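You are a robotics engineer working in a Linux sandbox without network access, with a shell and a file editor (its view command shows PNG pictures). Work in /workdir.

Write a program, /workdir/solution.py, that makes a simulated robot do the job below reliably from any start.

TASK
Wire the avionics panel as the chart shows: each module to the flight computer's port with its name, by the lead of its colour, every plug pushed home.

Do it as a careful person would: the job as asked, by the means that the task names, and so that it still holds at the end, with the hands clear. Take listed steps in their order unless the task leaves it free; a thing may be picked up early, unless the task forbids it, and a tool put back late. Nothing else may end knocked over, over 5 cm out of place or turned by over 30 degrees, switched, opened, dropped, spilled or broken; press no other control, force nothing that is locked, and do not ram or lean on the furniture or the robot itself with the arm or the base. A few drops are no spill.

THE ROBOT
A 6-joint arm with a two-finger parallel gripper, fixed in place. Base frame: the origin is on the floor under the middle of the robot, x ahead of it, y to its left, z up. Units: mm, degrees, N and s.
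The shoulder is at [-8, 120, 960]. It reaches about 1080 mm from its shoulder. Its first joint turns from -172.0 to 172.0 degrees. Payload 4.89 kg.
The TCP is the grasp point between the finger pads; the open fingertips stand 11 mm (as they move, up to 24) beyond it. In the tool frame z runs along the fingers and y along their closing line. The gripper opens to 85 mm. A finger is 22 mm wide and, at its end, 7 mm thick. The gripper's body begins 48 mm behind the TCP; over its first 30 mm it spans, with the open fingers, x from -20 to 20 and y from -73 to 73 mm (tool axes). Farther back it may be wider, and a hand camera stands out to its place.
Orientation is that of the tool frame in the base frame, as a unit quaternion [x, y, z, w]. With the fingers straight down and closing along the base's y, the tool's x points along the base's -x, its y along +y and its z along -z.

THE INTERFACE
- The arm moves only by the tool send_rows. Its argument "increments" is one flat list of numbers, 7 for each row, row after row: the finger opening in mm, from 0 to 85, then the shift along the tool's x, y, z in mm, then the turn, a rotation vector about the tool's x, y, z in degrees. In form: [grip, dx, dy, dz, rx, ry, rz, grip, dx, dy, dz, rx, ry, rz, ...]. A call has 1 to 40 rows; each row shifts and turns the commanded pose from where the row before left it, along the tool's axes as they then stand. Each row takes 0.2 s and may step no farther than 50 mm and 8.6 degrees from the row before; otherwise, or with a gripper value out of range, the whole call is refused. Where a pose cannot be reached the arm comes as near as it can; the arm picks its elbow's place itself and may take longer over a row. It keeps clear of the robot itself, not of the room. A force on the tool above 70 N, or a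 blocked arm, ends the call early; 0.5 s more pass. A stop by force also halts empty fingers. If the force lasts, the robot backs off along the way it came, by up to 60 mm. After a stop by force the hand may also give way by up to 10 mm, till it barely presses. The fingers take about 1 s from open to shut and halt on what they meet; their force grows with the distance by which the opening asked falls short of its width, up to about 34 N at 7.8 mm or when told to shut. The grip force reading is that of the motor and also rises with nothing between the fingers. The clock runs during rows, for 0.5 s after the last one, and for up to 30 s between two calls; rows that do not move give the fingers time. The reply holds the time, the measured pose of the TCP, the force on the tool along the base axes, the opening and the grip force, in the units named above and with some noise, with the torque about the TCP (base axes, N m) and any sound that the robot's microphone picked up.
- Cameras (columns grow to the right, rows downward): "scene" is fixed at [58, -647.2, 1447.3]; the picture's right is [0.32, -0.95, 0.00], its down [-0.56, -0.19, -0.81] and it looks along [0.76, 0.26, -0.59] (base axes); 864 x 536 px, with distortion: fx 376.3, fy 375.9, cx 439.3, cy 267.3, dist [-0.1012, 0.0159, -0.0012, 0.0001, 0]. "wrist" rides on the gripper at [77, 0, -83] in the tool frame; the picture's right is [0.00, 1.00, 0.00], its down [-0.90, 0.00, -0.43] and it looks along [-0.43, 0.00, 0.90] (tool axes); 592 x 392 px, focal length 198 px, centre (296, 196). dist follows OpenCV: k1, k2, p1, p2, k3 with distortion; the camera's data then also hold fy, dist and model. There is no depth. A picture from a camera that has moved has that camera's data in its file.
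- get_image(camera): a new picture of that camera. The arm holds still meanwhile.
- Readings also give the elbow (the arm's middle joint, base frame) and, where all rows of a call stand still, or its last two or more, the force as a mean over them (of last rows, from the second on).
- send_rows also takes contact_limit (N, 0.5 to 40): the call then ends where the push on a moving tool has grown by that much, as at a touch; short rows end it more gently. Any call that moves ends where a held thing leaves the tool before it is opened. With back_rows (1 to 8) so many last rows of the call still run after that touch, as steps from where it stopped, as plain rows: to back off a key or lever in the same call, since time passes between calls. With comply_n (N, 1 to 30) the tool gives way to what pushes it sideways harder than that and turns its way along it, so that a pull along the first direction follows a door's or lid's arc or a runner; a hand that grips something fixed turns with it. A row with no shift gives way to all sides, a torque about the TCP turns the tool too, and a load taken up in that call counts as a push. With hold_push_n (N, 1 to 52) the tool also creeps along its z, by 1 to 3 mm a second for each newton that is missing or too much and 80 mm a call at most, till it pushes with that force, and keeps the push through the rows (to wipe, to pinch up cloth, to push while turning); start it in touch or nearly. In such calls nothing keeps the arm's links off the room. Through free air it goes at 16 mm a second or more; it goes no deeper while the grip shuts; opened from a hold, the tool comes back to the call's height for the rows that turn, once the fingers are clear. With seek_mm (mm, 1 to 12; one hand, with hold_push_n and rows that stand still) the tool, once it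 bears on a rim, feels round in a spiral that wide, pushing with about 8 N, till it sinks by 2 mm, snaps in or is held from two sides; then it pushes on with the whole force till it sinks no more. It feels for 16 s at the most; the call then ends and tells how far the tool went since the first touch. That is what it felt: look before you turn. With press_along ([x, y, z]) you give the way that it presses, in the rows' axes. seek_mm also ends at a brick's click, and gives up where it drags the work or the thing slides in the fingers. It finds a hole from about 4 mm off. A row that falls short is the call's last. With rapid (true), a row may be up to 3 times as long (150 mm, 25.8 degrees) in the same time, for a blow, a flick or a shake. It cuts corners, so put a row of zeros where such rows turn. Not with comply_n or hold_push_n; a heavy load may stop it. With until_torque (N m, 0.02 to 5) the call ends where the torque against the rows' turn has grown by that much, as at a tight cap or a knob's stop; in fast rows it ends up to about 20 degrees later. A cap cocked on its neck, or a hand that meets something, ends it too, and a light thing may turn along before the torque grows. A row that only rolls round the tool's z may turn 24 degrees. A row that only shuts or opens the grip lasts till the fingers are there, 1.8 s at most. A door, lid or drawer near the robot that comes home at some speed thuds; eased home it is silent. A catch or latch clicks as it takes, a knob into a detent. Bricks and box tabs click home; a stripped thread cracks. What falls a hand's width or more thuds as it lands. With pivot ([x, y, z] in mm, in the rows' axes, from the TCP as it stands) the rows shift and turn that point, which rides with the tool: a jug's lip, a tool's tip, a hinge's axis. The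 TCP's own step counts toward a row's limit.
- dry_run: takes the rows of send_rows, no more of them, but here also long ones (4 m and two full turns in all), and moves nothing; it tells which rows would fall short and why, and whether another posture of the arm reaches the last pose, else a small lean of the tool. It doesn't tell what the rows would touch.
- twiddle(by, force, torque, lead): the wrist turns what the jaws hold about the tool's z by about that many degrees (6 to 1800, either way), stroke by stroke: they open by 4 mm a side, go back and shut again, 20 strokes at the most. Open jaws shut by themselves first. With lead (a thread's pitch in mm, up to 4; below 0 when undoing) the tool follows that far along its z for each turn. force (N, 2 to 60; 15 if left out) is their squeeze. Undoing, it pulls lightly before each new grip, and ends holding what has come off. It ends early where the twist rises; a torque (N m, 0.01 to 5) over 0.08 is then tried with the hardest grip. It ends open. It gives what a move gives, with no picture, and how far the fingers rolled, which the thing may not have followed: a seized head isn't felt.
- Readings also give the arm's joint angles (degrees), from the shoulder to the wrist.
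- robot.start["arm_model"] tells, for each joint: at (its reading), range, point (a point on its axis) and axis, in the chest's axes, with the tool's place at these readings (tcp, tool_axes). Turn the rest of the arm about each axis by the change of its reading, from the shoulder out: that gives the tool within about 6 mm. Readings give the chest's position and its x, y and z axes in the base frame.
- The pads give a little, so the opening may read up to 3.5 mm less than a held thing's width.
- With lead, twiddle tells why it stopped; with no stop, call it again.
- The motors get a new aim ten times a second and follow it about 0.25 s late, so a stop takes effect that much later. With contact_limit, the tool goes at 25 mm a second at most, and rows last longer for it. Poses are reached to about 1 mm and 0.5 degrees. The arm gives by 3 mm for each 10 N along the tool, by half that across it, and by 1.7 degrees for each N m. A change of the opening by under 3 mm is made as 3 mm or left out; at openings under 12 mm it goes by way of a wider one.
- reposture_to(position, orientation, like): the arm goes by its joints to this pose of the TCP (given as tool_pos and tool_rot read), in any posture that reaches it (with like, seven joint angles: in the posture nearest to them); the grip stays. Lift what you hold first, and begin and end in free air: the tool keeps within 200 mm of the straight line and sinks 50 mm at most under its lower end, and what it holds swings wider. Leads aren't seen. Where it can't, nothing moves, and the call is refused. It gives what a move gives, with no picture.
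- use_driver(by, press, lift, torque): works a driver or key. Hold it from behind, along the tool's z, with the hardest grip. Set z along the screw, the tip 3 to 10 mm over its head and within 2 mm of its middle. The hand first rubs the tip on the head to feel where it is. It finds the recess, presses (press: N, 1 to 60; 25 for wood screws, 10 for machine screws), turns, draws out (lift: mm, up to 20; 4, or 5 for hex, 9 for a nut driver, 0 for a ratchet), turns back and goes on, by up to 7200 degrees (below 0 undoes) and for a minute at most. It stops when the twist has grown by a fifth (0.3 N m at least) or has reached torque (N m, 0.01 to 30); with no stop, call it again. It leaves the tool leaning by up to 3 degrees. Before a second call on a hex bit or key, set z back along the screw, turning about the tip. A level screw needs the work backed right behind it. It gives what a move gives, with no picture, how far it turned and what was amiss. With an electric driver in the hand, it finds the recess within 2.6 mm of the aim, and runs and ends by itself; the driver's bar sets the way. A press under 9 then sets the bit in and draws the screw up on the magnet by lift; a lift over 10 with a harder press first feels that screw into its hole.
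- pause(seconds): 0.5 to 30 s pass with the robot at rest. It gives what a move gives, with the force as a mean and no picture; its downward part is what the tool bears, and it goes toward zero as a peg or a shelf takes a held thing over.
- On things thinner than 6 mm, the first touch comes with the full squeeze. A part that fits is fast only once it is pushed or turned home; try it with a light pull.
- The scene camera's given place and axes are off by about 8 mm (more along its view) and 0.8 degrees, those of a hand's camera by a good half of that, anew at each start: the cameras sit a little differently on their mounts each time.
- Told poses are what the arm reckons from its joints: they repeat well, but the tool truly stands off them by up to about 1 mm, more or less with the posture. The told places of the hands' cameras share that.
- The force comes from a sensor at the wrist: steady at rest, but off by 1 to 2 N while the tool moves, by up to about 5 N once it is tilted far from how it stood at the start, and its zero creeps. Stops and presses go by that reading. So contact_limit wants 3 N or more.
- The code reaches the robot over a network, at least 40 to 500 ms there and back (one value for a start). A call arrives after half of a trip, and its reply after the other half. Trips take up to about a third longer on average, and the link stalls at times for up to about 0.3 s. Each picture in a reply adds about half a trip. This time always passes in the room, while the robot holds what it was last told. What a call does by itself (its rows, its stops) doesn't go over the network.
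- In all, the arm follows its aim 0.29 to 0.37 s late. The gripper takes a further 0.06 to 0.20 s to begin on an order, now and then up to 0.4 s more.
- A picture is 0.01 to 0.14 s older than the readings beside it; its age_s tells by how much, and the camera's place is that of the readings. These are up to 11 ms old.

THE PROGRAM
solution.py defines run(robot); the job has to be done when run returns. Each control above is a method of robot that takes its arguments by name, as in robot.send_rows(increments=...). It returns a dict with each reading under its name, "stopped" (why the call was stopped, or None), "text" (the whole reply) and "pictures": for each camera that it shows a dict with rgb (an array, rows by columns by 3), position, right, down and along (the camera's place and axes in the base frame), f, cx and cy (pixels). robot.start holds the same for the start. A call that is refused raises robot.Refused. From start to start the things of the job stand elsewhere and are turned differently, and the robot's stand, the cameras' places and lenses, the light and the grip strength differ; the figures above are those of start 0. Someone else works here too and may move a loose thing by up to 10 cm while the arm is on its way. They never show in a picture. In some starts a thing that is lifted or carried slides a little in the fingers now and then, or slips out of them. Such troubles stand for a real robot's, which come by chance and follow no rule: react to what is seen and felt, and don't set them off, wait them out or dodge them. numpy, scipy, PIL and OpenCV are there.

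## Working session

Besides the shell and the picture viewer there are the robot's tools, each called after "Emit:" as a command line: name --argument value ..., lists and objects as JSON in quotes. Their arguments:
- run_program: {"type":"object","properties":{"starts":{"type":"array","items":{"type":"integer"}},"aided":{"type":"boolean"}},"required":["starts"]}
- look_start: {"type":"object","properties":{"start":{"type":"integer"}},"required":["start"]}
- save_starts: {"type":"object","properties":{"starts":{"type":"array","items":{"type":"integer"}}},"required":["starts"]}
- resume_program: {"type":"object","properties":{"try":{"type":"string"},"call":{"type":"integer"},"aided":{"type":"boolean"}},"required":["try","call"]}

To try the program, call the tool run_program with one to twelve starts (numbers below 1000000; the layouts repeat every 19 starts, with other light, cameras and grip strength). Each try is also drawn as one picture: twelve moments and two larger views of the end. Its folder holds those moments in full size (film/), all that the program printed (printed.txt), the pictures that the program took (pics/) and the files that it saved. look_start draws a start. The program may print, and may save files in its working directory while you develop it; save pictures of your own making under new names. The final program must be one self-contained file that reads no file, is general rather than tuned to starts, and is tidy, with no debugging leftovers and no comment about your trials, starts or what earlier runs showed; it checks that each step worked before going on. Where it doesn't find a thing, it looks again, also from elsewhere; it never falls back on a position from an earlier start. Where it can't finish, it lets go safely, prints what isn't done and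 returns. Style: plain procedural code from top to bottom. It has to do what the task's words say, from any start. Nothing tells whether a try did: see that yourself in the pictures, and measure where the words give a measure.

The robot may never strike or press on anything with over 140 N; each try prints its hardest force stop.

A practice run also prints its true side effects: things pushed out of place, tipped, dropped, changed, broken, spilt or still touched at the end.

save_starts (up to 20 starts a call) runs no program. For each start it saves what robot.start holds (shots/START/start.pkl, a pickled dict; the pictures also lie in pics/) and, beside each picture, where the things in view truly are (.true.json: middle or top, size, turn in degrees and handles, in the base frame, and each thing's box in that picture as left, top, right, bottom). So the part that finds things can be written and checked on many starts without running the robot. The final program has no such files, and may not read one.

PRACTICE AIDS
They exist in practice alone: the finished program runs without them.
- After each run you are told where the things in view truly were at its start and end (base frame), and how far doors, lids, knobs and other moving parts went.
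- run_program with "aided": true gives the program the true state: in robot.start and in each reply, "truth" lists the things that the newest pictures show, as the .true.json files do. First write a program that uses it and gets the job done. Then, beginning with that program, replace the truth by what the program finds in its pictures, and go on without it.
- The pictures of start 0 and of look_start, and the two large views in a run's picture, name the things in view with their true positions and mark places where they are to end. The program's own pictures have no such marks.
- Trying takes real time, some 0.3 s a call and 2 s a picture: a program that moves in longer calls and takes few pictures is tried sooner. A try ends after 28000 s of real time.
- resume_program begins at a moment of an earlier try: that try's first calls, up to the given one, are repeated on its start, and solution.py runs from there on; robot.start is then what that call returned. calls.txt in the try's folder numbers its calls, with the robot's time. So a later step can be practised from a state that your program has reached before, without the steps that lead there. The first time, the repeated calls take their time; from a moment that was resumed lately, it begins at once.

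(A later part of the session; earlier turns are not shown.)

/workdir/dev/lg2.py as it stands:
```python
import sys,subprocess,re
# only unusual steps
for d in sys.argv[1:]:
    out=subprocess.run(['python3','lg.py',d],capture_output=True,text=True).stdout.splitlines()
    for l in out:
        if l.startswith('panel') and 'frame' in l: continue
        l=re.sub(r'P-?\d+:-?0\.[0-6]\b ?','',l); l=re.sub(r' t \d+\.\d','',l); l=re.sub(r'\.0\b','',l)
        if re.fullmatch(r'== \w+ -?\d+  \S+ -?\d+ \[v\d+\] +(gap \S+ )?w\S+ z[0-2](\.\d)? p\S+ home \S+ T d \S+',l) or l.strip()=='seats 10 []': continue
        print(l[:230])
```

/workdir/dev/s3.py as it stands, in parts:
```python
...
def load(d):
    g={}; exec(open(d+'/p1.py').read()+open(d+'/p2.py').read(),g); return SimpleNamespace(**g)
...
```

Emit:
run_program --starts '[60,1008,410,3010]'

```text
start 60: the program ran to its end; ended at 1040 s after 629 calls; force stops 0; side effects: none; picture: runs/031_start60/film.png
truly, at the start (base frame, mm): blue lead middle [635.0, 353.0, 743.0]; blue plug middle [763.0, 340.0, 745.0], turned -109.0 degrees; blue plug middle [745.0, 287.0, 745.0], turned -109.0 degrees; yellow lead middle [717.0, 253.0, 743.0]; yellow plug middle [847.0, 266.0, 745.0], turned -103.0 degrees; yellow plug middle [835.0, 211.0, 745.0], turned -103.0 degrees; green lead middle [674.0, -137.0, 743.0]; green plug middle [793.0, -98.0, 746.0], turned -76.0 degrees; green plug middle [806.0, -152.0, 746.0], turned -76.0 degrees; white lead middle [596.0, -203.0, 742.0]; white plug middle [720.0, -169.0, 745.0], turned -87.0 degrees; white plug middle [723.0, -225.0, 745.0], turned -87.0 degrees; red lead middle [689.0, 63.0, 743.0]; red plug middle [824.0, 62.0, 746.0], turned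 -109.0 degrees; red plug middle [796.0, -19.0, 746.0], turned -109.0 degrees
truly, at the end (base frame, mm): blue lead middle [751.0, 215.0, 774.0]; blue plug middle [869.0, 304.0, 774.0], turned -90.0 degrees; blue plug middle [869.0, 124.0, 774.0], turned -90.0 degrees; yellow lead middle [752.0, 200.0, 761.0]; yellow plug middle [869.0, 228.0, 774.0], turned -90.0 degrees; yellow plug middle [870.0, 160.0, 774.0], turned -90.0 degrees; green lead middle [747.0, -11.0, 756.0]; green plug middle [872.0, 16.0, 774.0], turned -90.0 degrees; green plug middle [872.0, -52.0, 774.0], turned -90.0 degrees; white lead middle [752.0, -38.0, 759.0]; white plug middle [870.0, 52.0, 774.0], turned -90.0 degrees; white plug middle [869.0, -128.0, 774.0], turned -90.0 degrees; red lead middle [765.0, -57.0, 760.0]; red plug middle [870.0, 88.0, 774.0], turned -90.0 degrees; red plug middle [870.0, -204.0, 774.0], turned -90.0 degrees
All five leads are wired and all ten plugs are home.
real 965 cpu 170

start 1008: the program ran to its end; ended at 1853 s after 1018 calls; force stops 0; side effects: none; picture: runs/031_start1008/film.png
truly, at the start (base frame, mm): blue lead middle [576.0, 302.0, 743.0]; blue plug middle [701.0, 277.0, 745.0], turned -114.0 degrees; blue plug middle [678.0, 226.0, 745.0], turned -114.0 degrees; yellow lead middle [622.0, 168.0, 742.0]; yellow plug middle [743.0, 220.0, 745.0], turned -91.0 degrees; yellow plug middle [742.0, 164.0, 745.0], turned -91.0 degrees; green lead middle [546.0, -34.0, 743.0]; green plug middle [676.0, -28.0, 746.0], turned -100.0 degrees; green plug middle [666.0, -83.0, 746.0], turned -100.0 degrees; white lead middle [587.0, -254.0, 743.0]; white plug middle [713.0, -230.0, 745.0], turned -92.0 degrees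; white plug middle [711.0, -286.0, 745.0], turned -92.0 degrees; red lead middle [628.0, -37.0, 747.0]; red plug middle [753.0, 11.0, 746.0], turned -89.0 degrees; red plug middle [754.0, -75.0, 746.0], turned -89.0 degrees
truly, at the end (base frame, mm): blue lead middle [652.0, 163.0, 759.0]; blue plug middle [769.0, 255.0, 774.0], turned -90.0 degrees; blue plug middle [769.0, 74.0, 774.0], turned -90.0 degrees; yellow lead middle [651.0, 118.0, 757.0]; yellow plug middle [769.0, 178.0, 774.0], turned -90.0 degrees; yellow plug middle [769.0, 111.0, 774.0], turned -90.0 degrees; green lead middle [624.0, -33.0, 752.0]; green plug middle [772.0, -34.0, 774.0], turned -90.0 degrees; green plug middle [692.0, -103.0, 751.0], turned -91.0 degrees; white lead middle [653.0, -87.0, 758.0]; white plug middle [770.0, 2.0, 774.0], turned -90.0 degrees; white plug middle [770.0, -178.0, 774.0], turned -90.0 degrees; red lead middle [666.0, -108.0, 761.0]; red plug middle [770.0, 38.0, 774.0], turned -90.0 degrees; red plug middle [770.0, -254.0, 774.0], turned -90.0 degrees
Not done: the green lead is not known to be home in the LIDAR module.
real 1908 cpu 168

start 410: the program ran to its end; ended at 739 s after 357 calls; force stops 0; side effects: none; picture: runs/031_start410/film.png
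truly, at the start (base frame, mm): blue lead middle [664.0, 370.0, 743.0]; blue plug middle [790.0, 386.0, 745.0], turned -94.0 degrees; blue plug middle [786.0, 331.0, 745.0], turned -97.0 degrees; yellow lead middle [716.0, 298.0, 744.0]; yellow plug middle [844.0, 313.0, 745.0], turned -96.0 degrees; yellow plug middle [837.0, 256.0, 745.0], turned -94.0 degrees; green lead middle [710.0, 31.0, 743.0]; green plug middle [837.0, 62.0, 746.0], turned -89.0 degrees; green plug middle [838.0, 6.0, 746.0], turned -89.0 degrees; white lead middle [730.0, -99.0, 743.0]; white plug middle [854.0, -130.0, 745.0], turned -117.0 degrees; white plug middle [829.0, -180.0, 745.0], turned -117.0 degrees; red lead middle [776.0, 207.0, 743.0]; red plug middle [910.0, 192.0, 746.0], turned -117.0 degrees; red plug middle [874.0, 114.0, 746.0], turned -114.0 degrees
truly, at the end (base frame, mm): blue lead middle [803.0, 312.0, 757.0]; blue plug middle [919.0, 405.0, 774.0], turned -90.0 degrees; blue plug middle [919.0, 224.0, 774.0], turned -90.0 degrees; yellow lead middle [796.0, 297.0, 758.0]; yellow plug middle [919.0, 329.0, 774.0], turned -90.0 degrees; yellow plug middle [919.0, 261.0, 774.0], turned -90.0 degrees; green lead middle [797.0, 89.0, 755.0]; green plug middle [921.0, 117.0, 774.0], turned -90.0 degrees; green plug middle [922.0, 48.0, 774.0], turned -90.0 degrees; white lead middle [802.0, 63.0, 760.0]; white plug middle [919.0, 152.0, 774.0], turned -90.0 degrees; white plug middle [920.0, -28.0, 774.0], turned -90.0 degrees; red lead middle [815.0, 42.0, 759.0]; red plug middle [920.0, 188.0, 774.0], turned -90.0 degrees; red plug middle [920.0, -104.0, 774.0], turned -90.0 degrees; wiring chart middle [1158.0, 165.0, 873.0], turned -96.0 degrees
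All five leads are wired and all ten plugs are home.
real 687 cpu 71

start 3010: the program ran to its end; ended at 792 s after 376 calls; force stops 0; side effects: none; picture: runs/031_start3010/film.png
truly, at the start (base frame, mm): blue lead middle [642.0, 407.0, 743.0]; blue plug middle [770.0, 424.0, 745.0], turned -94.0 degrees; blue plug middle [763.0, 379.0, 745.0], turned -91.0 degrees; yellow lead middle [641.0, 371.0, 744.0]; yellow plug middle [771.0, 319.0, 745.0], turned -117.0 degrees; yellow plug middle [714.0, 283.0, 745.0], turned -118.0 degrees; green lead middle [678.0, 29.0, 743.0]; green plug middle [808.0, 49.0, 746.0], turned -90.0 degrees; green plug middle [801.0, -5.0, 746.0], turned -93.0 degrees; white lead middle [659.0, -221.0, 743.0]; white plug middle [756.0, -137.0, 745.0], turned -62.0 degrees; white plug middle [782.0, -187.0, 745.0], turned -62.0 degrees; red lead middle [624.0, 85.0, 744.0]; red plug middle [725.0, 169.0, 746.0], turned -69.0 degrees; red plug middle [759.0, 100.0, 746.0], turned -69.0 degrees
truly, at the end (base frame, mm): blue lead middle [703.0, 313.0, 758.0]; blue plug middle [820.0, 404.0, 774.0], turned -90.0 degrees; blue plug middle [820.0, 224.0, 774.0], turned -90.0 degrees; yellow lead middle [696.0, 294.0, 757.0]; yellow plug middle [820.0, 328.0, 774.0], turned -90.0 degrees; yellow plug middle [820.0, 260.0, 774.0], turned -90.0 degrees; green lead middle [698.0, 78.0, 754.0]; green plug middle [822.0, 116.0, 774.0], turned -90.0 degrees; green plug middle [822.0, 48.0, 774.0], turned -90.0 degrees; white lead middle [702.0, 61.0, 758.0]; white plug middle [820.0, 152.0, 774.0], turned -90.0 degrees; white plug middle [820.0, -28.0, 774.0], turned -90.0 degrees; red lead middle [716.0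, 44.0, 759.0]; red plug middle [820.0, 188.0, 774.0], turned -90.0 degrees; red plug middle [820.0, -104.0, 774.0], turned -90.0 degrees; wiring chart middle [1050.0, 146.0, 873.0], turned -87.0 degrees
All five leads are wired and all ten plugs are home.
real 730 cpu 75
```

```bash
cd /workdir/dev; python3 lg.py ../runs/031_start1008 | cut -c1-260; echo; echo ---60; python3 lg2.py ../runs/031_start60; echo ---410; python3 lg2.py ../runs/031_start410; echo ---3010;  python3 lg2.py ../runs/031_start3010; cat v1.py s4.py
```

```text
# ../runs/031_start1008
panel 56 [775.7,36.8,740.0,0.5] frame [780.2,38.6,739.3,-0.0] [2.3,1.7,4.3,-0.2,-0.2,0.3,-0.1]
== red 0  [-31.0,-28.0] 0 t 33.4 [v11]  w13.3 z2.2 p3.3>5.4 home 9.4 T d -0.4
== yellow 72  [-41.0,126.0] 0 t 83.3 [v14]  w16.8 z1.8 p2.4>4.7 home 9.0 T d -0.4
== yellow 140  [-41.0,180.0] 0 t 134.1 [v17]  w16.8 z1.8 p2.3>4.9 home 9.2 T d -0.5
== blue 36  [-105.0,190.0] -20 t 184.4 [v20]  w16.8 z1.8 p1.7>4.7 home 9.0 T d -0.6
== blue 216  [-75.0,234.0] 40 t 238.9 [v23]  w17.1 z1.7 p1.9>4.6 home 8.8 T d -0.7
== green -72  [-111.0,-65.0] -10 t 288.5 [v26]  w15.9 z1.9 p2.6>9.2 home 13.2 T d -0.9
== green -140  [-117.0,-125.0] -10 t 339.4 [v29] approach [3.3,31.8,0.0] T T w15.9 z1.9 p2.1>8.8 home 12.7 T d -1.0
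== white -36  [-71.0,-269.0] 0 t 392.7 [v32]  w16.8 z2.1 p2.5>4.7 home 9.1 T d -1.1
== white -216  [-71.0,-317.0] -50 t 451.0 [v35]  w17.1 z1.6 p1.0>4.8 home 9.0 T d -1.1
== red -292  [-31.0,-127.0] 0 t 500.5 [v38] drag from 3.6 drag 1.2 [-8.8,0.2,5.3]
== red -292  [-31.0,-119.0] 10 t 529.5 [v41] approach [-1.7,9.8,0.0] T T gap 9.6 blocked stop 13.2
== red -292  [-33.0,-121.0] 10 t 551.7 [v44] drag from 0.8 drag 3.2 [-9.0,-1.4,2.6]
== red -292  [-33.0,-113.0] 20 t 580.7 [v47] gap 4.2 blocked stop 33.9
== red -292  [-33.0,-113.0] 20 t 600.8 [v50] unplug -140 !heard: pop
== red -292  [-69.0,-127.0] -20 t 636.3 [v53]  w12.8 z2.3 p3.1>5.0 home 9.3 T d -1.1
== green -140  [-107.0,-143.0] -20 t 690.6 [v56]  w15.9 z2.0 p5.3>3.3 home 3.6 F not in 15.9
== green -140  [-89.0,-139.0] -10 t 749.2 [v59]  w15.9 z1.7 p6.1>2.3 p6.1(0,-1.8)>0.8 p6.1(-1.8,0)>1.0 p6.1(1.8,0)>1.0 p6.1(0,1.8)>3.4 home 3.7 F not in 15.9
== green -140  [-91.0,-139.0] -10 t 835.1 [v62]  w15.9 z2.0 p6.2>1.7 p6.2(0,-1.8)>1.1 p6.2(-1.8,0)>0.1 p6.2(1.8,0)>1.3 p6.2(0,1.8)>3.5 home 3.4 F not in 15.9
== green -140  [-91.0,-141.0] -10 t 920.2 [v65]  w15.9 z1.7 p6.1>1.6 p6.1(0,-1.8)>1.0 p6.1(-1.8,0)>0.3 p6.1(1.8,0)>1.4 p6.1(0,1.8)>3.6 home 3.6 F not in 15.9
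== green -140  [-91.0,-139.0] -10 t 1006.4 [v68]  w15.9 z1.8 p5.7>3.9 home 3.8 F not in 15.9
== green -140  [-89.0,-141.0] -10 t 1064.0 [v71]  w15.9 z2.0 not in 15.9
== green -140  [-93.0,-141.0] -10 t 1111.7 [v74]  w15.9 z2.0 p5.8>3.2 home 3.3 F not in 15.9
== green -140  [-91.0,-141.0] -10 t 1168.6 [v77]  w15.9 z1.7 p6.7>2.1 p6.7(0,-1.8)>0.6 p6.7(-1.8,0)>-0.0 p6.7(1.8,0)>1.4 p6.7(0,1.8)>2.5 p6.7(-1.8,-1.8)>0.7 p6.7(1.8,-1.8)>0.5 p6.7(-1.8,1.8)>-0.1 p6.7(1.8,1.8)>0.1 p6.7(0,-3.6)>-0.0 p6.7(0,3.6)>2.2 p6.7(-3.4,0)
== green -140  [-91.0,-139.0] -10 t 1308.0 [v80]  w15.9 z1.8 p5.2>3.5 home 3.8 F not in 15.9
== green -140  [-91.0,-139.0] -10 t 1365.6 [v83]  w15.9 z1.9 p5.6>1.7 p5.6(0,-1.8)>0.6 p5.6(-1.8,0)>-0.0 p5.6(1.8,0)>-0.0 p5.6(0,1.8)>3.6 home 3.5 F not in 15.9
== green -140  [-91.0,-141.0] -10 t 1451.0 [v86]  w15.9 z1.7 p5.8>2.0 p5.8(0,-1.8)>0.5 p5.8(-1.8,0)>-0.2 p5.8(1.8,0)>0.8 p5.8(0,1.8)>3.4 home 3.5 F not in 15.9
== green -140  [-89.0,-139.0] 0 t 1535.9 [v89]  w15.9 z1.8 p5.2>2.5 p5.2(0,-1.8)>1.9 p5.2(-1.8,0)>0.2 p5.2(1.8,0)>3.8 home 4.1 F not in 15.9
== green -140  [-89.0,-139.0] -20 t 1613.4 [v92]  w15.9 z1.8 p4.2>0.7 p4.2(0,-1.8)>0.1 p4.2(-1.8,0)>0.1 p4.2(1.8,0)>0.8 p4.2(0,1.8)>3.2 home 4.1 F not in 15.9
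== blind [-140] t 1698.2 [v95]
== blind [-140] t 1707.6 [v97]
seats 9 [(-72, [-2.8, -3.0], -6.0)] P216:0.3 P140:0.3 P72:0.2 P36:0.3 P0:0.3 P-36:0.7 P-72:0.3 P-216:0.4 P-292:0.3
seats 9 [(-72, [-2.8, -3.0], -6.0)]

---60
# ../runs/031_start60
== red -292  [-87,-106] -20 [v138] approach [3.4,9.4,0] T T blocked stop 13.5
== red -292  [-89,-106] -20 [v151] approach [3.4,9.4,0] T T w12.7 z4.4 p3.3>4.8 home 9.5 T d 0.2
---410
# ../runs/031_start410
== blue 36  [-147,142] -10 [v17] approach [1,9.9,0] T T w17.1 z5.8 p1.8>4.7 home 8.9 T d 0.7
seats 10 [(-72, [-2.8, -2.2], -4)] 
---3010
# ../runs/031_start3010
== green -72  [-27,-139] 0 [v26] gap 9.5 w16.1 z3.1 p2.8>8.8 home 13.5 T d -0
== red -292 move [-69,-91] 10 [v29]  w13.1 z3.3
seats 10 [(-72, [-2.8, -2.2], -2)] P-36:0.7 P-72:0.9 P-216:0.7 
seats 10 [(-72, [-2.8, -2.2], -4)]
import pickle,sys,numpy as np,cv2
from p1 import *
# ortho montage of survey pairs
from collections import namedtuple
V=pickle.load(open(sys.argv[1]+'/out.pkl','rb'))
S=[i for i,v in enumerate(V) if v['who']=='survey']
pairs=[(S[i],S[i+1]) for i in range(0,len(S)-1,2)]
if len(sys.argv)>2: pairs=[p for p in pairs if p[0] in map(int,sys.argv[2:])]
ims=[]
c=1.7 if len(pairs)>4 else .9
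for a,b in pairs:
    parts=[]; a0=a
    if V[a]['reading']['tool_pos'][1]<V[b]['reading']['tool_pos'][1]: a,b=b,a
    for i,ys in ((a,np.arange(330,-20,-c)),(b,np.arange(-20,-420,-c))):
        v=V[i]; cam=camera(v['picture'],v['mount'],v['frame'])
        parts.append(sample(v['picture']['rgb'],cam,grid(np.arange(25,-280,-c),ys,5.),cv2.INTER_CUBIC))
    im=np.hstack(parts)[...,::-1].copy(); cv2.putText(im,str(a0),(5,im.shape[0]-8),0,.6,(0,255,255),2); ims.append(im)
n=4 if len(pairs)>4 else 2
while len(ims)%n: ims.append(ims[0]*0)
cv2.imwrite('/tmp/m1.png',np.vstack([np.hstack(ims[i:i+n]) for i in range(0,len(ims),n)]))
import pickle,sys,numpy as np,cv2
from types import SimpleNamespace
exec(open('p1.py').read()+open('p2.py').read())
ims=[]
for arg in sys.argv[1:]:
    d,i,col=arg.split(':'); v=pickle.load(open('../runs/'+d+'/out.pkl','rb'))[int(i)]
    job=SimpleNamespace(mount=v['mount'],frame=v['frame'])
    pos=from_base(v['frame'],v['reading']['tool_pos']); ax=turn(v['frame'][3]).T@Rotation.from_quat(v['reading']['tool_rot']).as_matrix()
    yaw=np.degrees(np.arctan2(-ax[0,1],ax[1,1])); c=(pos-turn(yaw)@[30,0,0])[:2]
    view=top_view(job,v['picture'],c,yaw,(70,70),1.)
    cam=camera(v['picture'],v['mount'],v['frame'])
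    pts=np.dstack([view.points,np.full(view.points.shape[:2],7.)])
    rgb=sample(v['picture']['rgb'],cam,pts,cv2.INTER_CUBIC)[...,::-1]
    m=(np.dstack([other_colours(view,col),view.maps[col],uncovered(view,col)])*255).clip(0,255).astype(np.uint8)
    ims.append(np.vstack([cv2.resize(x[::-1,::-1],None,fx=2.5,fy=2.5,interpolation=cv2.INTER_CUBIC) for x in (rgb,m)]))
    print(arg,[(np.round(p.place).tolist(),round(p.yaw),round(float(p.score),2)) for p in match_plugs(view,col,np.arange(-180,180,4),.3,3.)],round(yaw))
cv2.imwrite('/tmp/m1.png',np.hstack(ims))
```

View /workdir/runs/031_start1008/film.png

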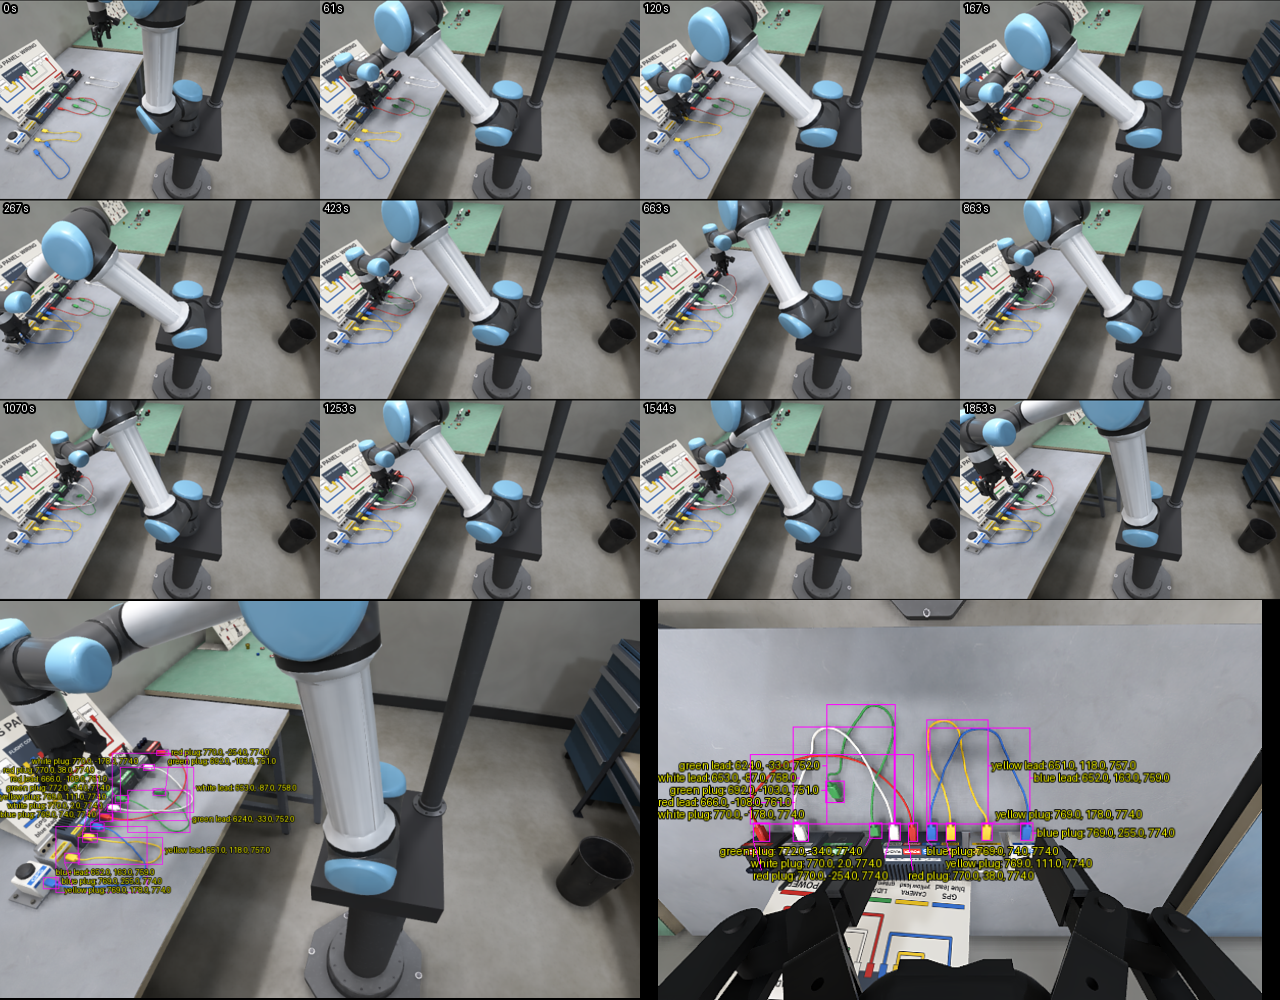

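```bash
cd /workdir/dev; python3 v1.py ../runs/031_start1008 11 26 35 38 50 53 56 59; cp /tmp/m1.png /tmp/m2.png; python3 - <<'E'
import pickle,numpy as np,cv2
V=pickle.load(open('../runs/031_start1008/out.pkl','rb'))
ims=[]
for i in (31,58,61,64):
    print(i,V[i]['who'])
for i in (28,55,58,61,64,67):
    v=V[i]; print(i,v['who'])
    im=v['picture']['rgb'][60:260,200:400,::-1]
    ims.append(cv2.resize(im,None,fx=2.2,fy=2.2,interpolation=cv2.INTER_CUBIC))
cv2.imwrite('/tmp/m1.png',np.vstack([np.hstack(ims[:3]),np.hstack(ims[3:])]))
E
```

```text
31 survey
58 survey
61 survey
64 survey
28 survey
55 survey
58 survey
61 survey
64 survey
67 surveyTraceback (most recent call last):
  File "/workdir/dev/v1.py", line 20, in <module>
    cv2.imwrite('/tmp/m1.png',np.vstack([np.hstack(ims[i:i+n]) for i in range(0,len(ims),n)]))
                              ~~~~~~~~~^^^^^^^^^^^^^^^^^^^^^^^^^^^^^^^^^^^^^^^^^^^^^^^^^^^^^^
    return _nx.concatenate(arrs, 0, dtype=dtype, casting=casting)
           ~~~~~~~~~~~~~~~^^^^^^^^^^^^^^^^^^^^^^^^^^^^^^^^^^^^^^^
ValueError: need at least one array to concatenate
```

View /tmp/m2.png

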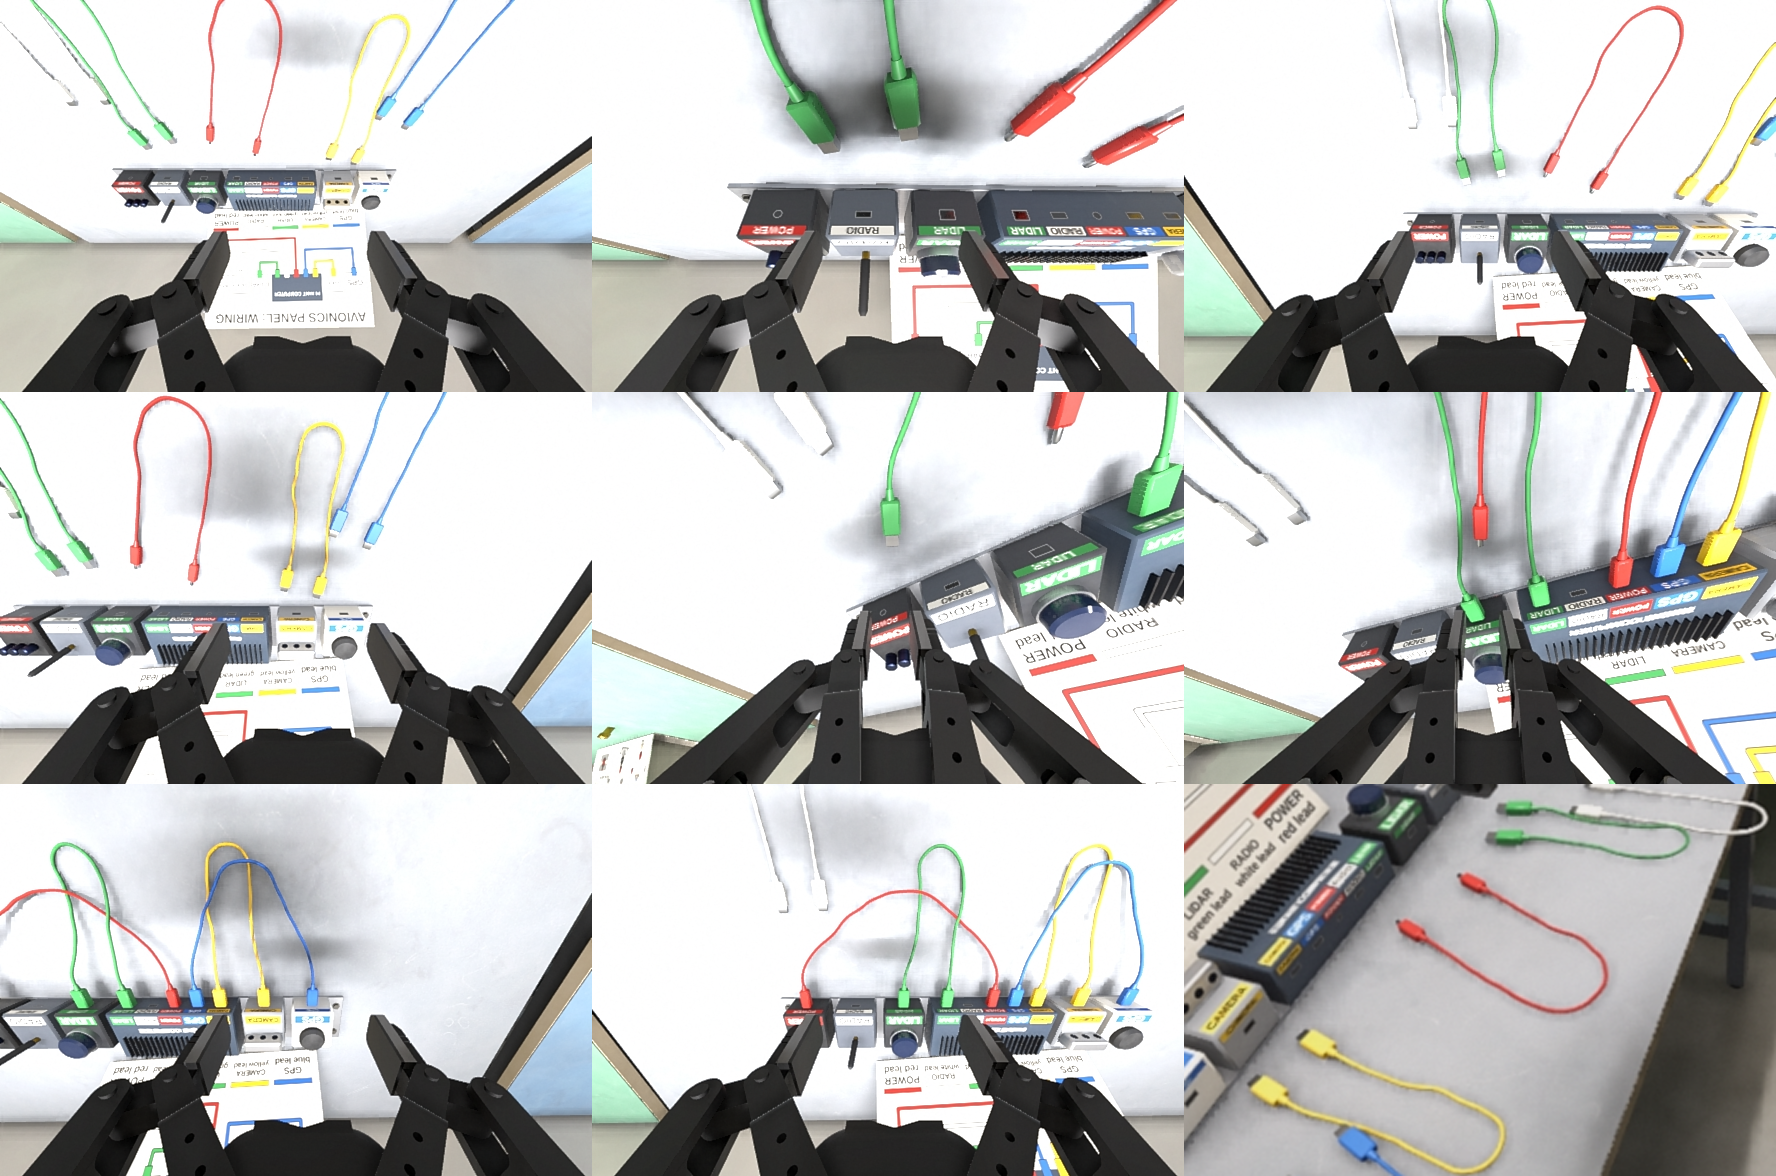

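View /tmp/m1.png

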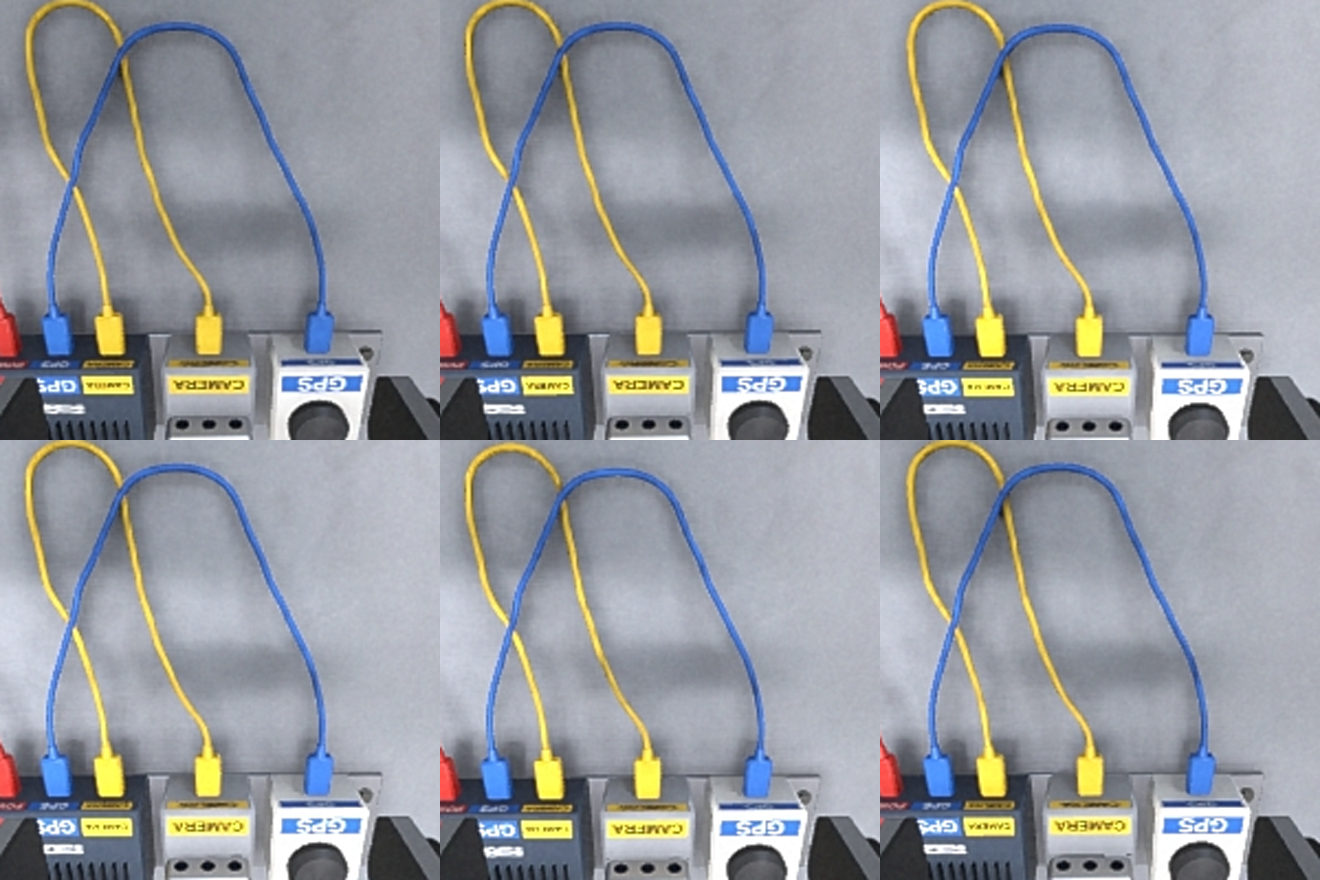

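```bash
cd /workdir/dev; python3 v1.py ../runs/031_start1008 9 24 27 36 48 51 54 57; cp /tmp/m1.png /tmp/m2.png; python3 - <<'E'
import pickle,numpy as np,cv2
V=pickle.load(open('../runs/031_start1008/out.pkl','rb'))
ims=[]
for i in (29,53,56,59,62,92):
    v=V[i]; print(i,v['who'])
    im=v['picture']['rgb'][20:220,200:400,::-1]
    ims.append(cv2.resize(im,None,fx=2.2,fy=2.2,interpolation=cv2.INTER_CUBIC))
cv2.imwrite('/tmp/m1.png',np.vstack([np.hstack(ims[:3]),np.hstack(ims[3:])]))
E
```

```text
29 inspect
53 inspect
56 inspect
59 inspect
62 inspect
92 inspect
```

View /tmp/m2.png

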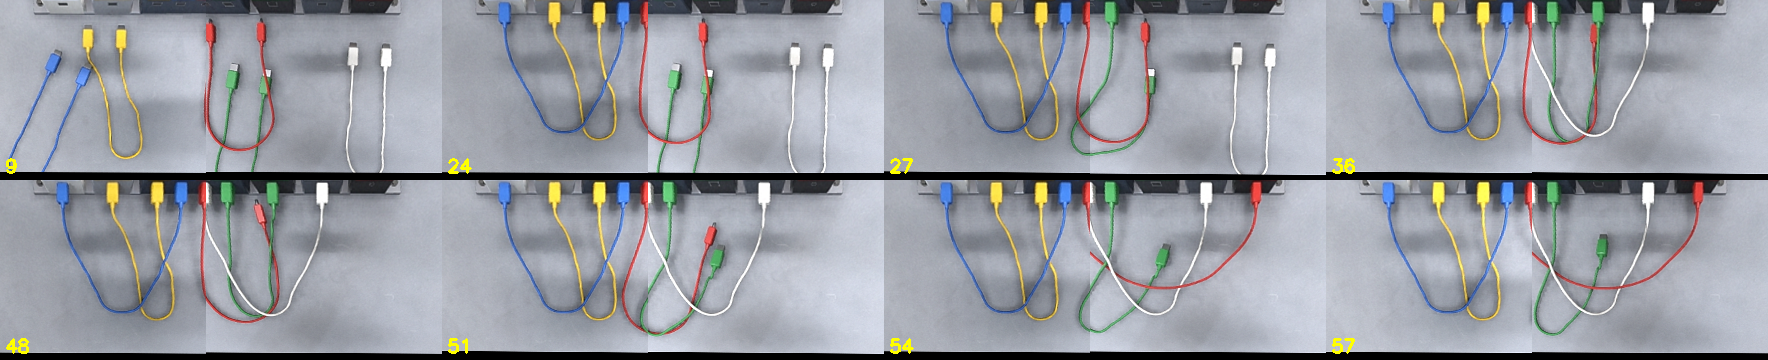

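View /tmp/m1.png

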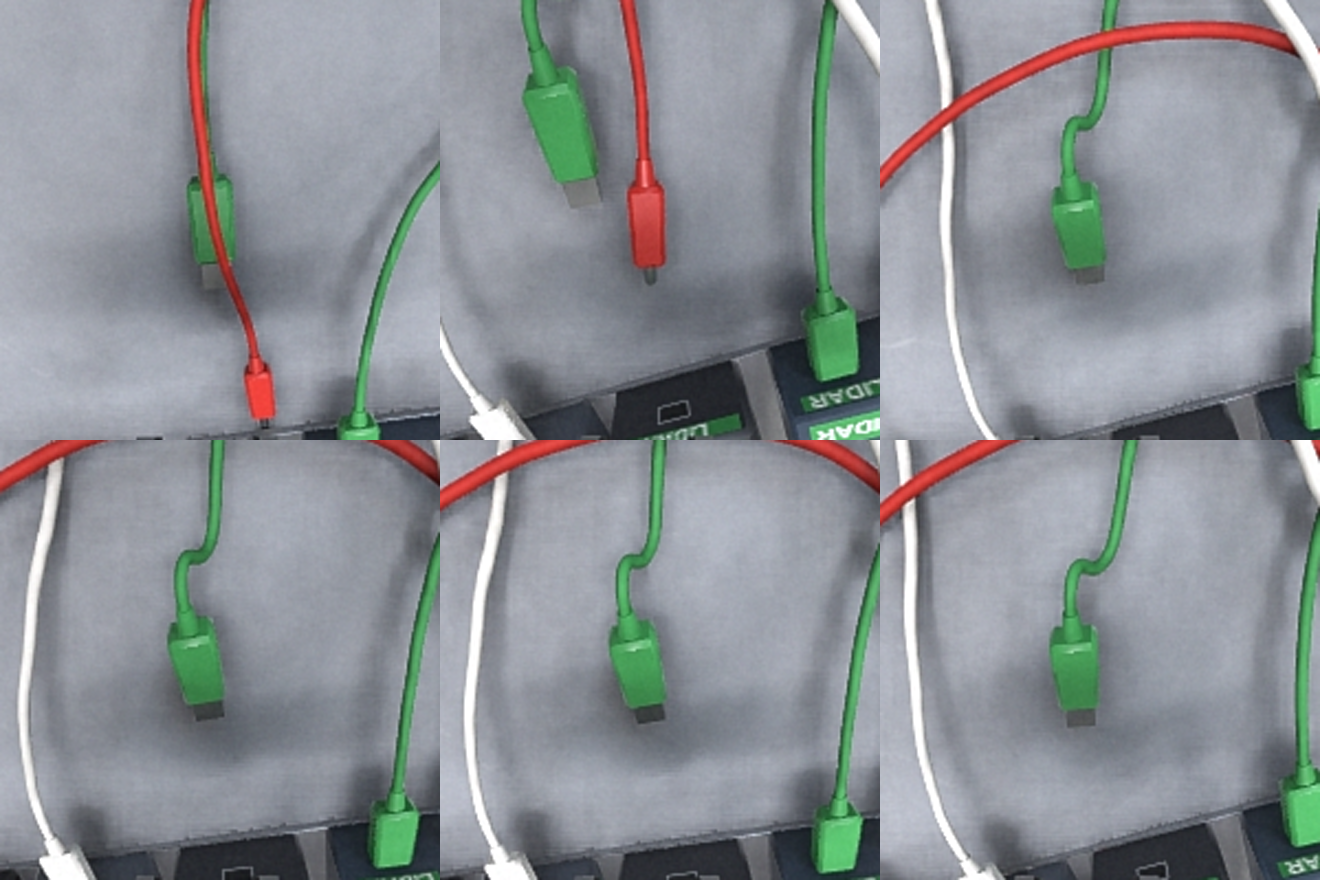

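```bash
cd /workdir/dev; ls ../runs | tail -45 | tr '\n' ' '; echo; python3 - <<'E'
import glob,re,os
rows=[]
for d in sorted(glob.glob('../runs/0[23]*_start*')):
    if not os.path.exists(d+'/log.txt'): continue
    s=int(d.split('start')[1].split('_')[0])
    seq=[]
    for l in open(d+'/log.txt'):
        m=re.match(r'== (red|green|white) (-?\d+) (move)? ?\[(-?[\d.]+), (-?[\d.]+)\] (-?\d+)',l)
        if m and m[2]!='0': seq.append(f"{m[1][0]}{'m' if m[3] else ''}({float(m[4]):.0f},{float(m[5]):.0f})" if m[1]!='white' else 'w')
        elif l.startswith('drag from'): seq[-1]+='D'
        elif l.startswith('blocked'): seq[-1]+='B'
        elif l.startswith('unplug'): seq.append('U')
    rows.append((s%19,os.path.basename(d),' '.join(seq[:12])))
for r in sorted(rows): print(*r)
E
```

```text
013_start60 013_start61 013_start62 018_start62 019_start62 020_start65 020_start66 020_start70 020_start71 020_start74 020_start75 021_start70 022_start70 023_start70 024_start62 025_start76 025_start77 025_start78 025_start79 025_start80 025_start82 025_start83 026_start81 026_start86 026_start87 026_start88 026_start89 026_start91 026_start92 026_start96 027_start89 028_start89 029_start100 029_start103 029_start106 029_start108 029_start109 029_start111 029_start115 029_start97 030_start60 031_start1008 031_start3010 031_start410 031_start60 Traceback (most recent call last):
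  File "<stdin>", line 11, in <module>
IndexError: list index out of range
```

```bash
cd /workdir/dev; cat > sq.py <<'E'
import glob,re,os,sys
rows=[]
for d in sorted(glob.glob('../runs/*_start*')):
    if not os.path.exists(d+'/log.txt') or int(os.path.basename(d)[:3])<int(sys.argv[1]): continue
    s=int(d.split('start')[1].split('_')[0])
    seq=['']
    for l in open(d+'/log.txt'):
        m=re.match(r'== (red|green|white) (-?\d+) (move)? ?\[(-?[\d.]+), (-?[\d.]+)\] (-?\d+)',l)
        if m and m[2]!='0': seq.append(f"{m[1][0]}{'m' if m[3] else ''}({float(m[4]):.0f},{float(m[5]):.0f})" if m[1]!='white' else 'w')
        elif l.startswith('drag from'): seq[-1]+='D'
        elif l.startswith('blocked'): seq[-1]+='B'
        elif l.startswith('not in'): seq[-1]+='N'
        elif l.startswith('unplug'): seq.append('U')
    rows.append((s%19,os.path.basename(d),' '.join(seq[:13])))
for r in sorted(rows): print(*r)
E
python3 sq.py 20
```

```text
0 025_start76  rm(-55,-81) g(-149,-113) g(-151,-179) w w r(-65,-107)
1 025_start77  g(-111,-65) w g(-15,-59) g(-15,-59) g(-15,-59) g(-15,-59) g(-15,-59) g(-15,-59) g(-15,-59) g(-15,-59) g(-15,-59) g(-15,-59)
1 026_start96  g(-111,-65) g(-117,-125)B g(-111,-135) w w r(-27,-113)B r(-27,-113)B r(-27,-113)D r(-47,-95)
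1 029_start115  g(-111,-65) g(-117,-125)B g(-111,-135) w w r(-29,-111)D r(-35,-91)B r(-39,-93)D r(-41,-93)
1 031_start1008  g(-111,-65) g(-117,-125) w w r(-31,-127)D r(-31,-119)B r(-33,-121)D r(-33,-113)B r(-33,-113) U r(-69,-127) g(-107,-143)N
2 025_start78 B g(-91,-137) g(-89,-191) w w r(-77,-93)
2 029_start97  g(-89,-137) g(-89,-191) w w r(-77,-93)
3 025_start79  g(-93,-187) g(-77,-239) w w r(-89,-105)
3 030_start60  g(-91,-187) g(-75,-241) r(-89,-104)
3 031_start60  g(-91,-188) g(-77,-240) w w r(-87,-106)B r(-89,-106)
4 025_start80  rm(-51,-65) g(-83,-193) g(-57,-247) w w r(-65,-107)
5 024_start62  rm(-189,29) rm(-187,29) g(-63,-169) g(-75,-173) g(-77,-169) g(-79,-157) w g(-149,-257)B g(-149,-257)B g(-149,-257) g(-139,-253) w
5 026_start81  rm(-81,-89) g(-37,-173) g(-67,-217) w w r(-53,-113)
5 029_start100  rm(-81,-89) g(-37,-173) g(-67,-217) w w r(-55,-113)
6 025_start82  g(-49,-181) g(-51,-237) w w r(-109,-105)
7 025_start83  g(-41,-177) g(-47,-231) w w r(-83,-111)
8 020_start65  rm(-69,-91) g(-27,-139) g(-35,-191) w w r(-65,-103)
8 029_start103  g(-27,-139) rm(-69,-91) g(-33,-191) w w r(-65,-107)
8 031_start3010  g(-27,-139) rm(-69,-91) g(-33,-191) w w r(-65,-107)
9 020_start66  rm(-41,-85) g(-47,-207) g(-79,-253) w w r(-65,-107)
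10 026_start86  rm(-51,-62) g(-121,-147) g(-53,-203) w w r(-65,-105)
11 026_start87  g(-99,-127) rm(-59,-73) g(-95,-177) w w r(-65,-107)
11 029_start106  r(-59,-73) g(-99,-127) g(-95,-183) w w
11 031_start410  r(-59,-73) g(-99,-127) g(-95,-183) w w
12 026_start88  g(-79,-171) g(-115,-231) w w r(-83,-103)
13 020_start70  rm(-79,-69) rm(-59,-85) g(-83,-109) g(-81,-167) w w r(-23,-79)B r(-27,-78)B r(-23,-79)B r(-23,-79)B r(-23,-79)B r(-23,-79)B
13 021_start70  r(-23,-79)B r(-25,-78)B r(-25,-78) r(-23,-73)B r(-23,-73)B r(-23,-73)B r(-25,-71)B r(-25,-71)
13 022_start70  r(-23,-79) r(-23,-73)B r(-23,-71) r(-29,-81) r(-29,-81)
13 023_start70  r(-23,-79) r(-23,-76)B r(-23,-77) r(-65,-103)B r(-67,-95)
13 026_start89  g(-91,-119) rm(-23,-58)D rm(-25,-56)B g(-79,-167) w w r(-23,-51)D r(-25,-60)B r(-27,-60)D r(-27,-60)D r(-29,-60)B r(-25,-53)D
13 027_start89  rm(-23,-58)D rm(-25,-58)B rm(-25,-58)D rm(-25,-58)B rm(-25,-58) U r(-41,-59) g(-79,-93)N g(-87,-71)N g(-87,-71)N g(-87,-71)N g(-85,-71)N
13 028_start89  g(-81,-91)N g(-87,-71)
13 029_start108  r(-79,-69) g(-77,-121) g(-79,-171) w w
14 020_start71  g(-45,-121) g(-51,-177) w w r(-107,-95)
14 029_start109  g(-45,-121) g(-53,-177) w w r(-107,-95)
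15 026_start91  g(-71,-183) g(-91,-61) g(-69,-235) w w r(-79,-97)
16 026_start92  rm(-75,-67) g(-131,-143) g(-127,-199) wB wB wD w w r(-71,-102)
16 029_start111  rm(-75,-67) g(-131,-143) g(-127,-197) wB wB wD w w r(-73,-102)
17 020_start74  rm(-47,-65) g(-135,-113) g(-123,-179) w w r(-65,-107)
18 020_start75  rm(-133,-63) g(-101,-171) g(-77,-221) w w r(-65,-107)
```

```bash
cd /workdir/dev; cat mkexp.sh exp.py; grep -n "get_image" ../runs/031_start1008/calls.txt | sed -n '47,60p' | cut -c1-150; python3 lg.py ../runs/027_start89 ../runs/028_start89 | cut -c1-220 | tail -22
```

```text
#!/bin/sh
# mkexp.sh run_dir steps
cd /workdir/dev
python3 - "$1" "$2" <<'P'
import sys,pickle,numpy as np
V=pickle.load(open('/workdir/runs/'+sys.argv[1]+'/out.pkl','rb')); am=pickle.load(open('/workdir/shots/0/start.pkl','rb'))['arm_model']
e=open('exp.py').read()
e=e.replace('V = pickle.load(open(EXP_FROM + "/out.pkl", "rb"))','V = [dict(mount=np.array(%r), frame=np.array(%r))]'%(V[-1]['mount'].tolist(),V[-1]['frame'].tolist()))
e=e.replace('pickle.load(open("/workdir/shots/0/start.pkl", "rb"))["arm_model"]',repr({k:np.array(v).tolist() for k,v in am.items()})).replace('EXP_STEPS',sys.argv[2])
open('../solution.py','w').write(''.join(open(f).read() for f in ('p1.py','p2.py','p3.py','hook.py'))+e)
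P

# ---- resume harness
class _Done(Exception): pass
def _run(robot):
    import pickle
    V = pickle.load(open(EXP_FROM + "/out.pkl", "rb"))
    robot.start["arm_model"] = pickle.load(open("/workdir/shots/0/start.pkl", "rb"))["arm_model"]
    job = new_job(robot)
    job.mount = V[-1]["mount"]; set_frame(job, V[-1]["frame"])
    global work_on
    _w, n = work_on, [0]
    def work_on(*a):
        if n[0] >= EXP_STEPS: raise _Done
        n[0] += 1; _w(*a)
    try: wire_panel(job)
    except _Done: pass
288:288 581.0 s get_image
290:290 587.4 s get_image
297:297 596.7 s get_image
299:299 600.9 s get_image
301:301 607.3 s get_image
316:316 632.3 s get_image
318:318 636.4 s get_image
320:320 643.0 s get_image
341:341 686.6 s get_image
343:343 690.8 s get_image
345:345 697.5 s get_image
372:372 745.4 s get_image
374:374 749.3 s get_image
376:376 755.5 s get_image
# ../runs/027_start89
== red -292 move [-23.0,-58.0] 10 t 354.5 [v2] drag from 15.5
== red -292 move [-25.0,-58.0] 0 t 377.3 [v5] approach [-0.7,10.0,0.0] T T gap 3.7 blocked stop 33.9
== red -292 move [-25.0,-58.0] 0 t 397.9 [v8] drag from 12.9
== red -292 move [-25.0,-58.0] 0 t 421.4 [v11] approach [-0.7,10.0,0.0] T T gap 3.7 blocked stop 34.1
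== red -292 move [-25.0,-58.0] 0 t 442.0 [v14] unplug -72 !heard: pop
== red -292  [-41.0,-59.0] 10 t 478.4 [v17]  w13.2 z2.2 p3.9>5.2 home 9.4 T d -0.5
== green -72  [-79.0,-93.0] 10 t 536.7 [v20]  w16.0 z2.0 p2.5>6.4 home 6.5 F not in 16.0
== green -72  [-87.0,-71.0] 0 t 597.3 [v23]  w16.0 z2.0 p2.8>5.9 home 6.3 F not in 16.0
== green -72  [-87.0,-71.0] 0 t 657.3 [v26]  w16.0 z2.1 p3.8>6.1 home 6.1 F not in 16.0
== green -72  [-87.0,-71.0] 0 t 717.2 [v29]  w16.0 z2.0 p3.2>6.3 home 6.5 F not in 16.0
== green -72  [-85.0,-71.0] 0 t 777.1 [v32]  w16.0 z2.1 p2.6>2.2 p2.6(0,-1.8)>2.1 p2.6(-1.8,0)>6.5 home 6.7 F not in 16.0
== green -72  [-87.0,-71.0] 0 t 851.3 [v35]  w16.0 z2.2 p3.3>6.2 home 6.3 F not in 16.0
== green -72  [-87.0,-71.0] 0 t 910.6 [v38]  w16.0 z2.0 p1.8>6.2 home 6.3 F not in 16.0
== green -72  [-85.0,-71.0] 0 t 970.9 [v41]  w16.0 z2.1 p3.0>6.5 home 6.8 F not in 16.0
== green -72  [-85.0,-71.0] 0 t 1031.2 [v44]  w16.0 z2.2 p2.4>6.3 home 6.4 F not in 16.0
== green -72  [-85.0,-71.0] 0 t 1090.8 [v47]  w16.0 z1.9 p3.4>1.8 p3.4(0,-1.8)>1.7 p3.4(-1.8,0)>-0.0 p3.4(1.8,0)>0.0 p3.4(0,1.8)>6.3 home 6.3 F not in 16.0
# ../runs/028_start89
== green -72  [-81.0,-91.0] 10 t 538.2 [v2]  w16.0 z2.1 p3.3>6.4 mouth [6.4,-0.5,1.3] F [-1.0,0.1,2.3] T [-4.0,-15.0,-2.0] w 16.0 F push [6.4,-0.5,1.3] F [-4.4,-0.7,2.8] T [-6.0,-7.0,-3.0] w 16.0 F tilt 4 [6.5,-0.7,1.6] 
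== green -72  [-87.0,-71.0] 0 t 612.0 [v7]  w16.0 z1.9 p3.1>6.4 mouth [6.5,-0.6,1.0] F [-1.0,0.2,1.5] T [-5.0,-14.0,0.0] w 16.0 F push [6.9,-0.7,0.9] F [-4.3,-0.4,2.6] T [-2.0,-12.0,-7.0] w 16.0 F open [7.0,-0.6,0.0] F [
```

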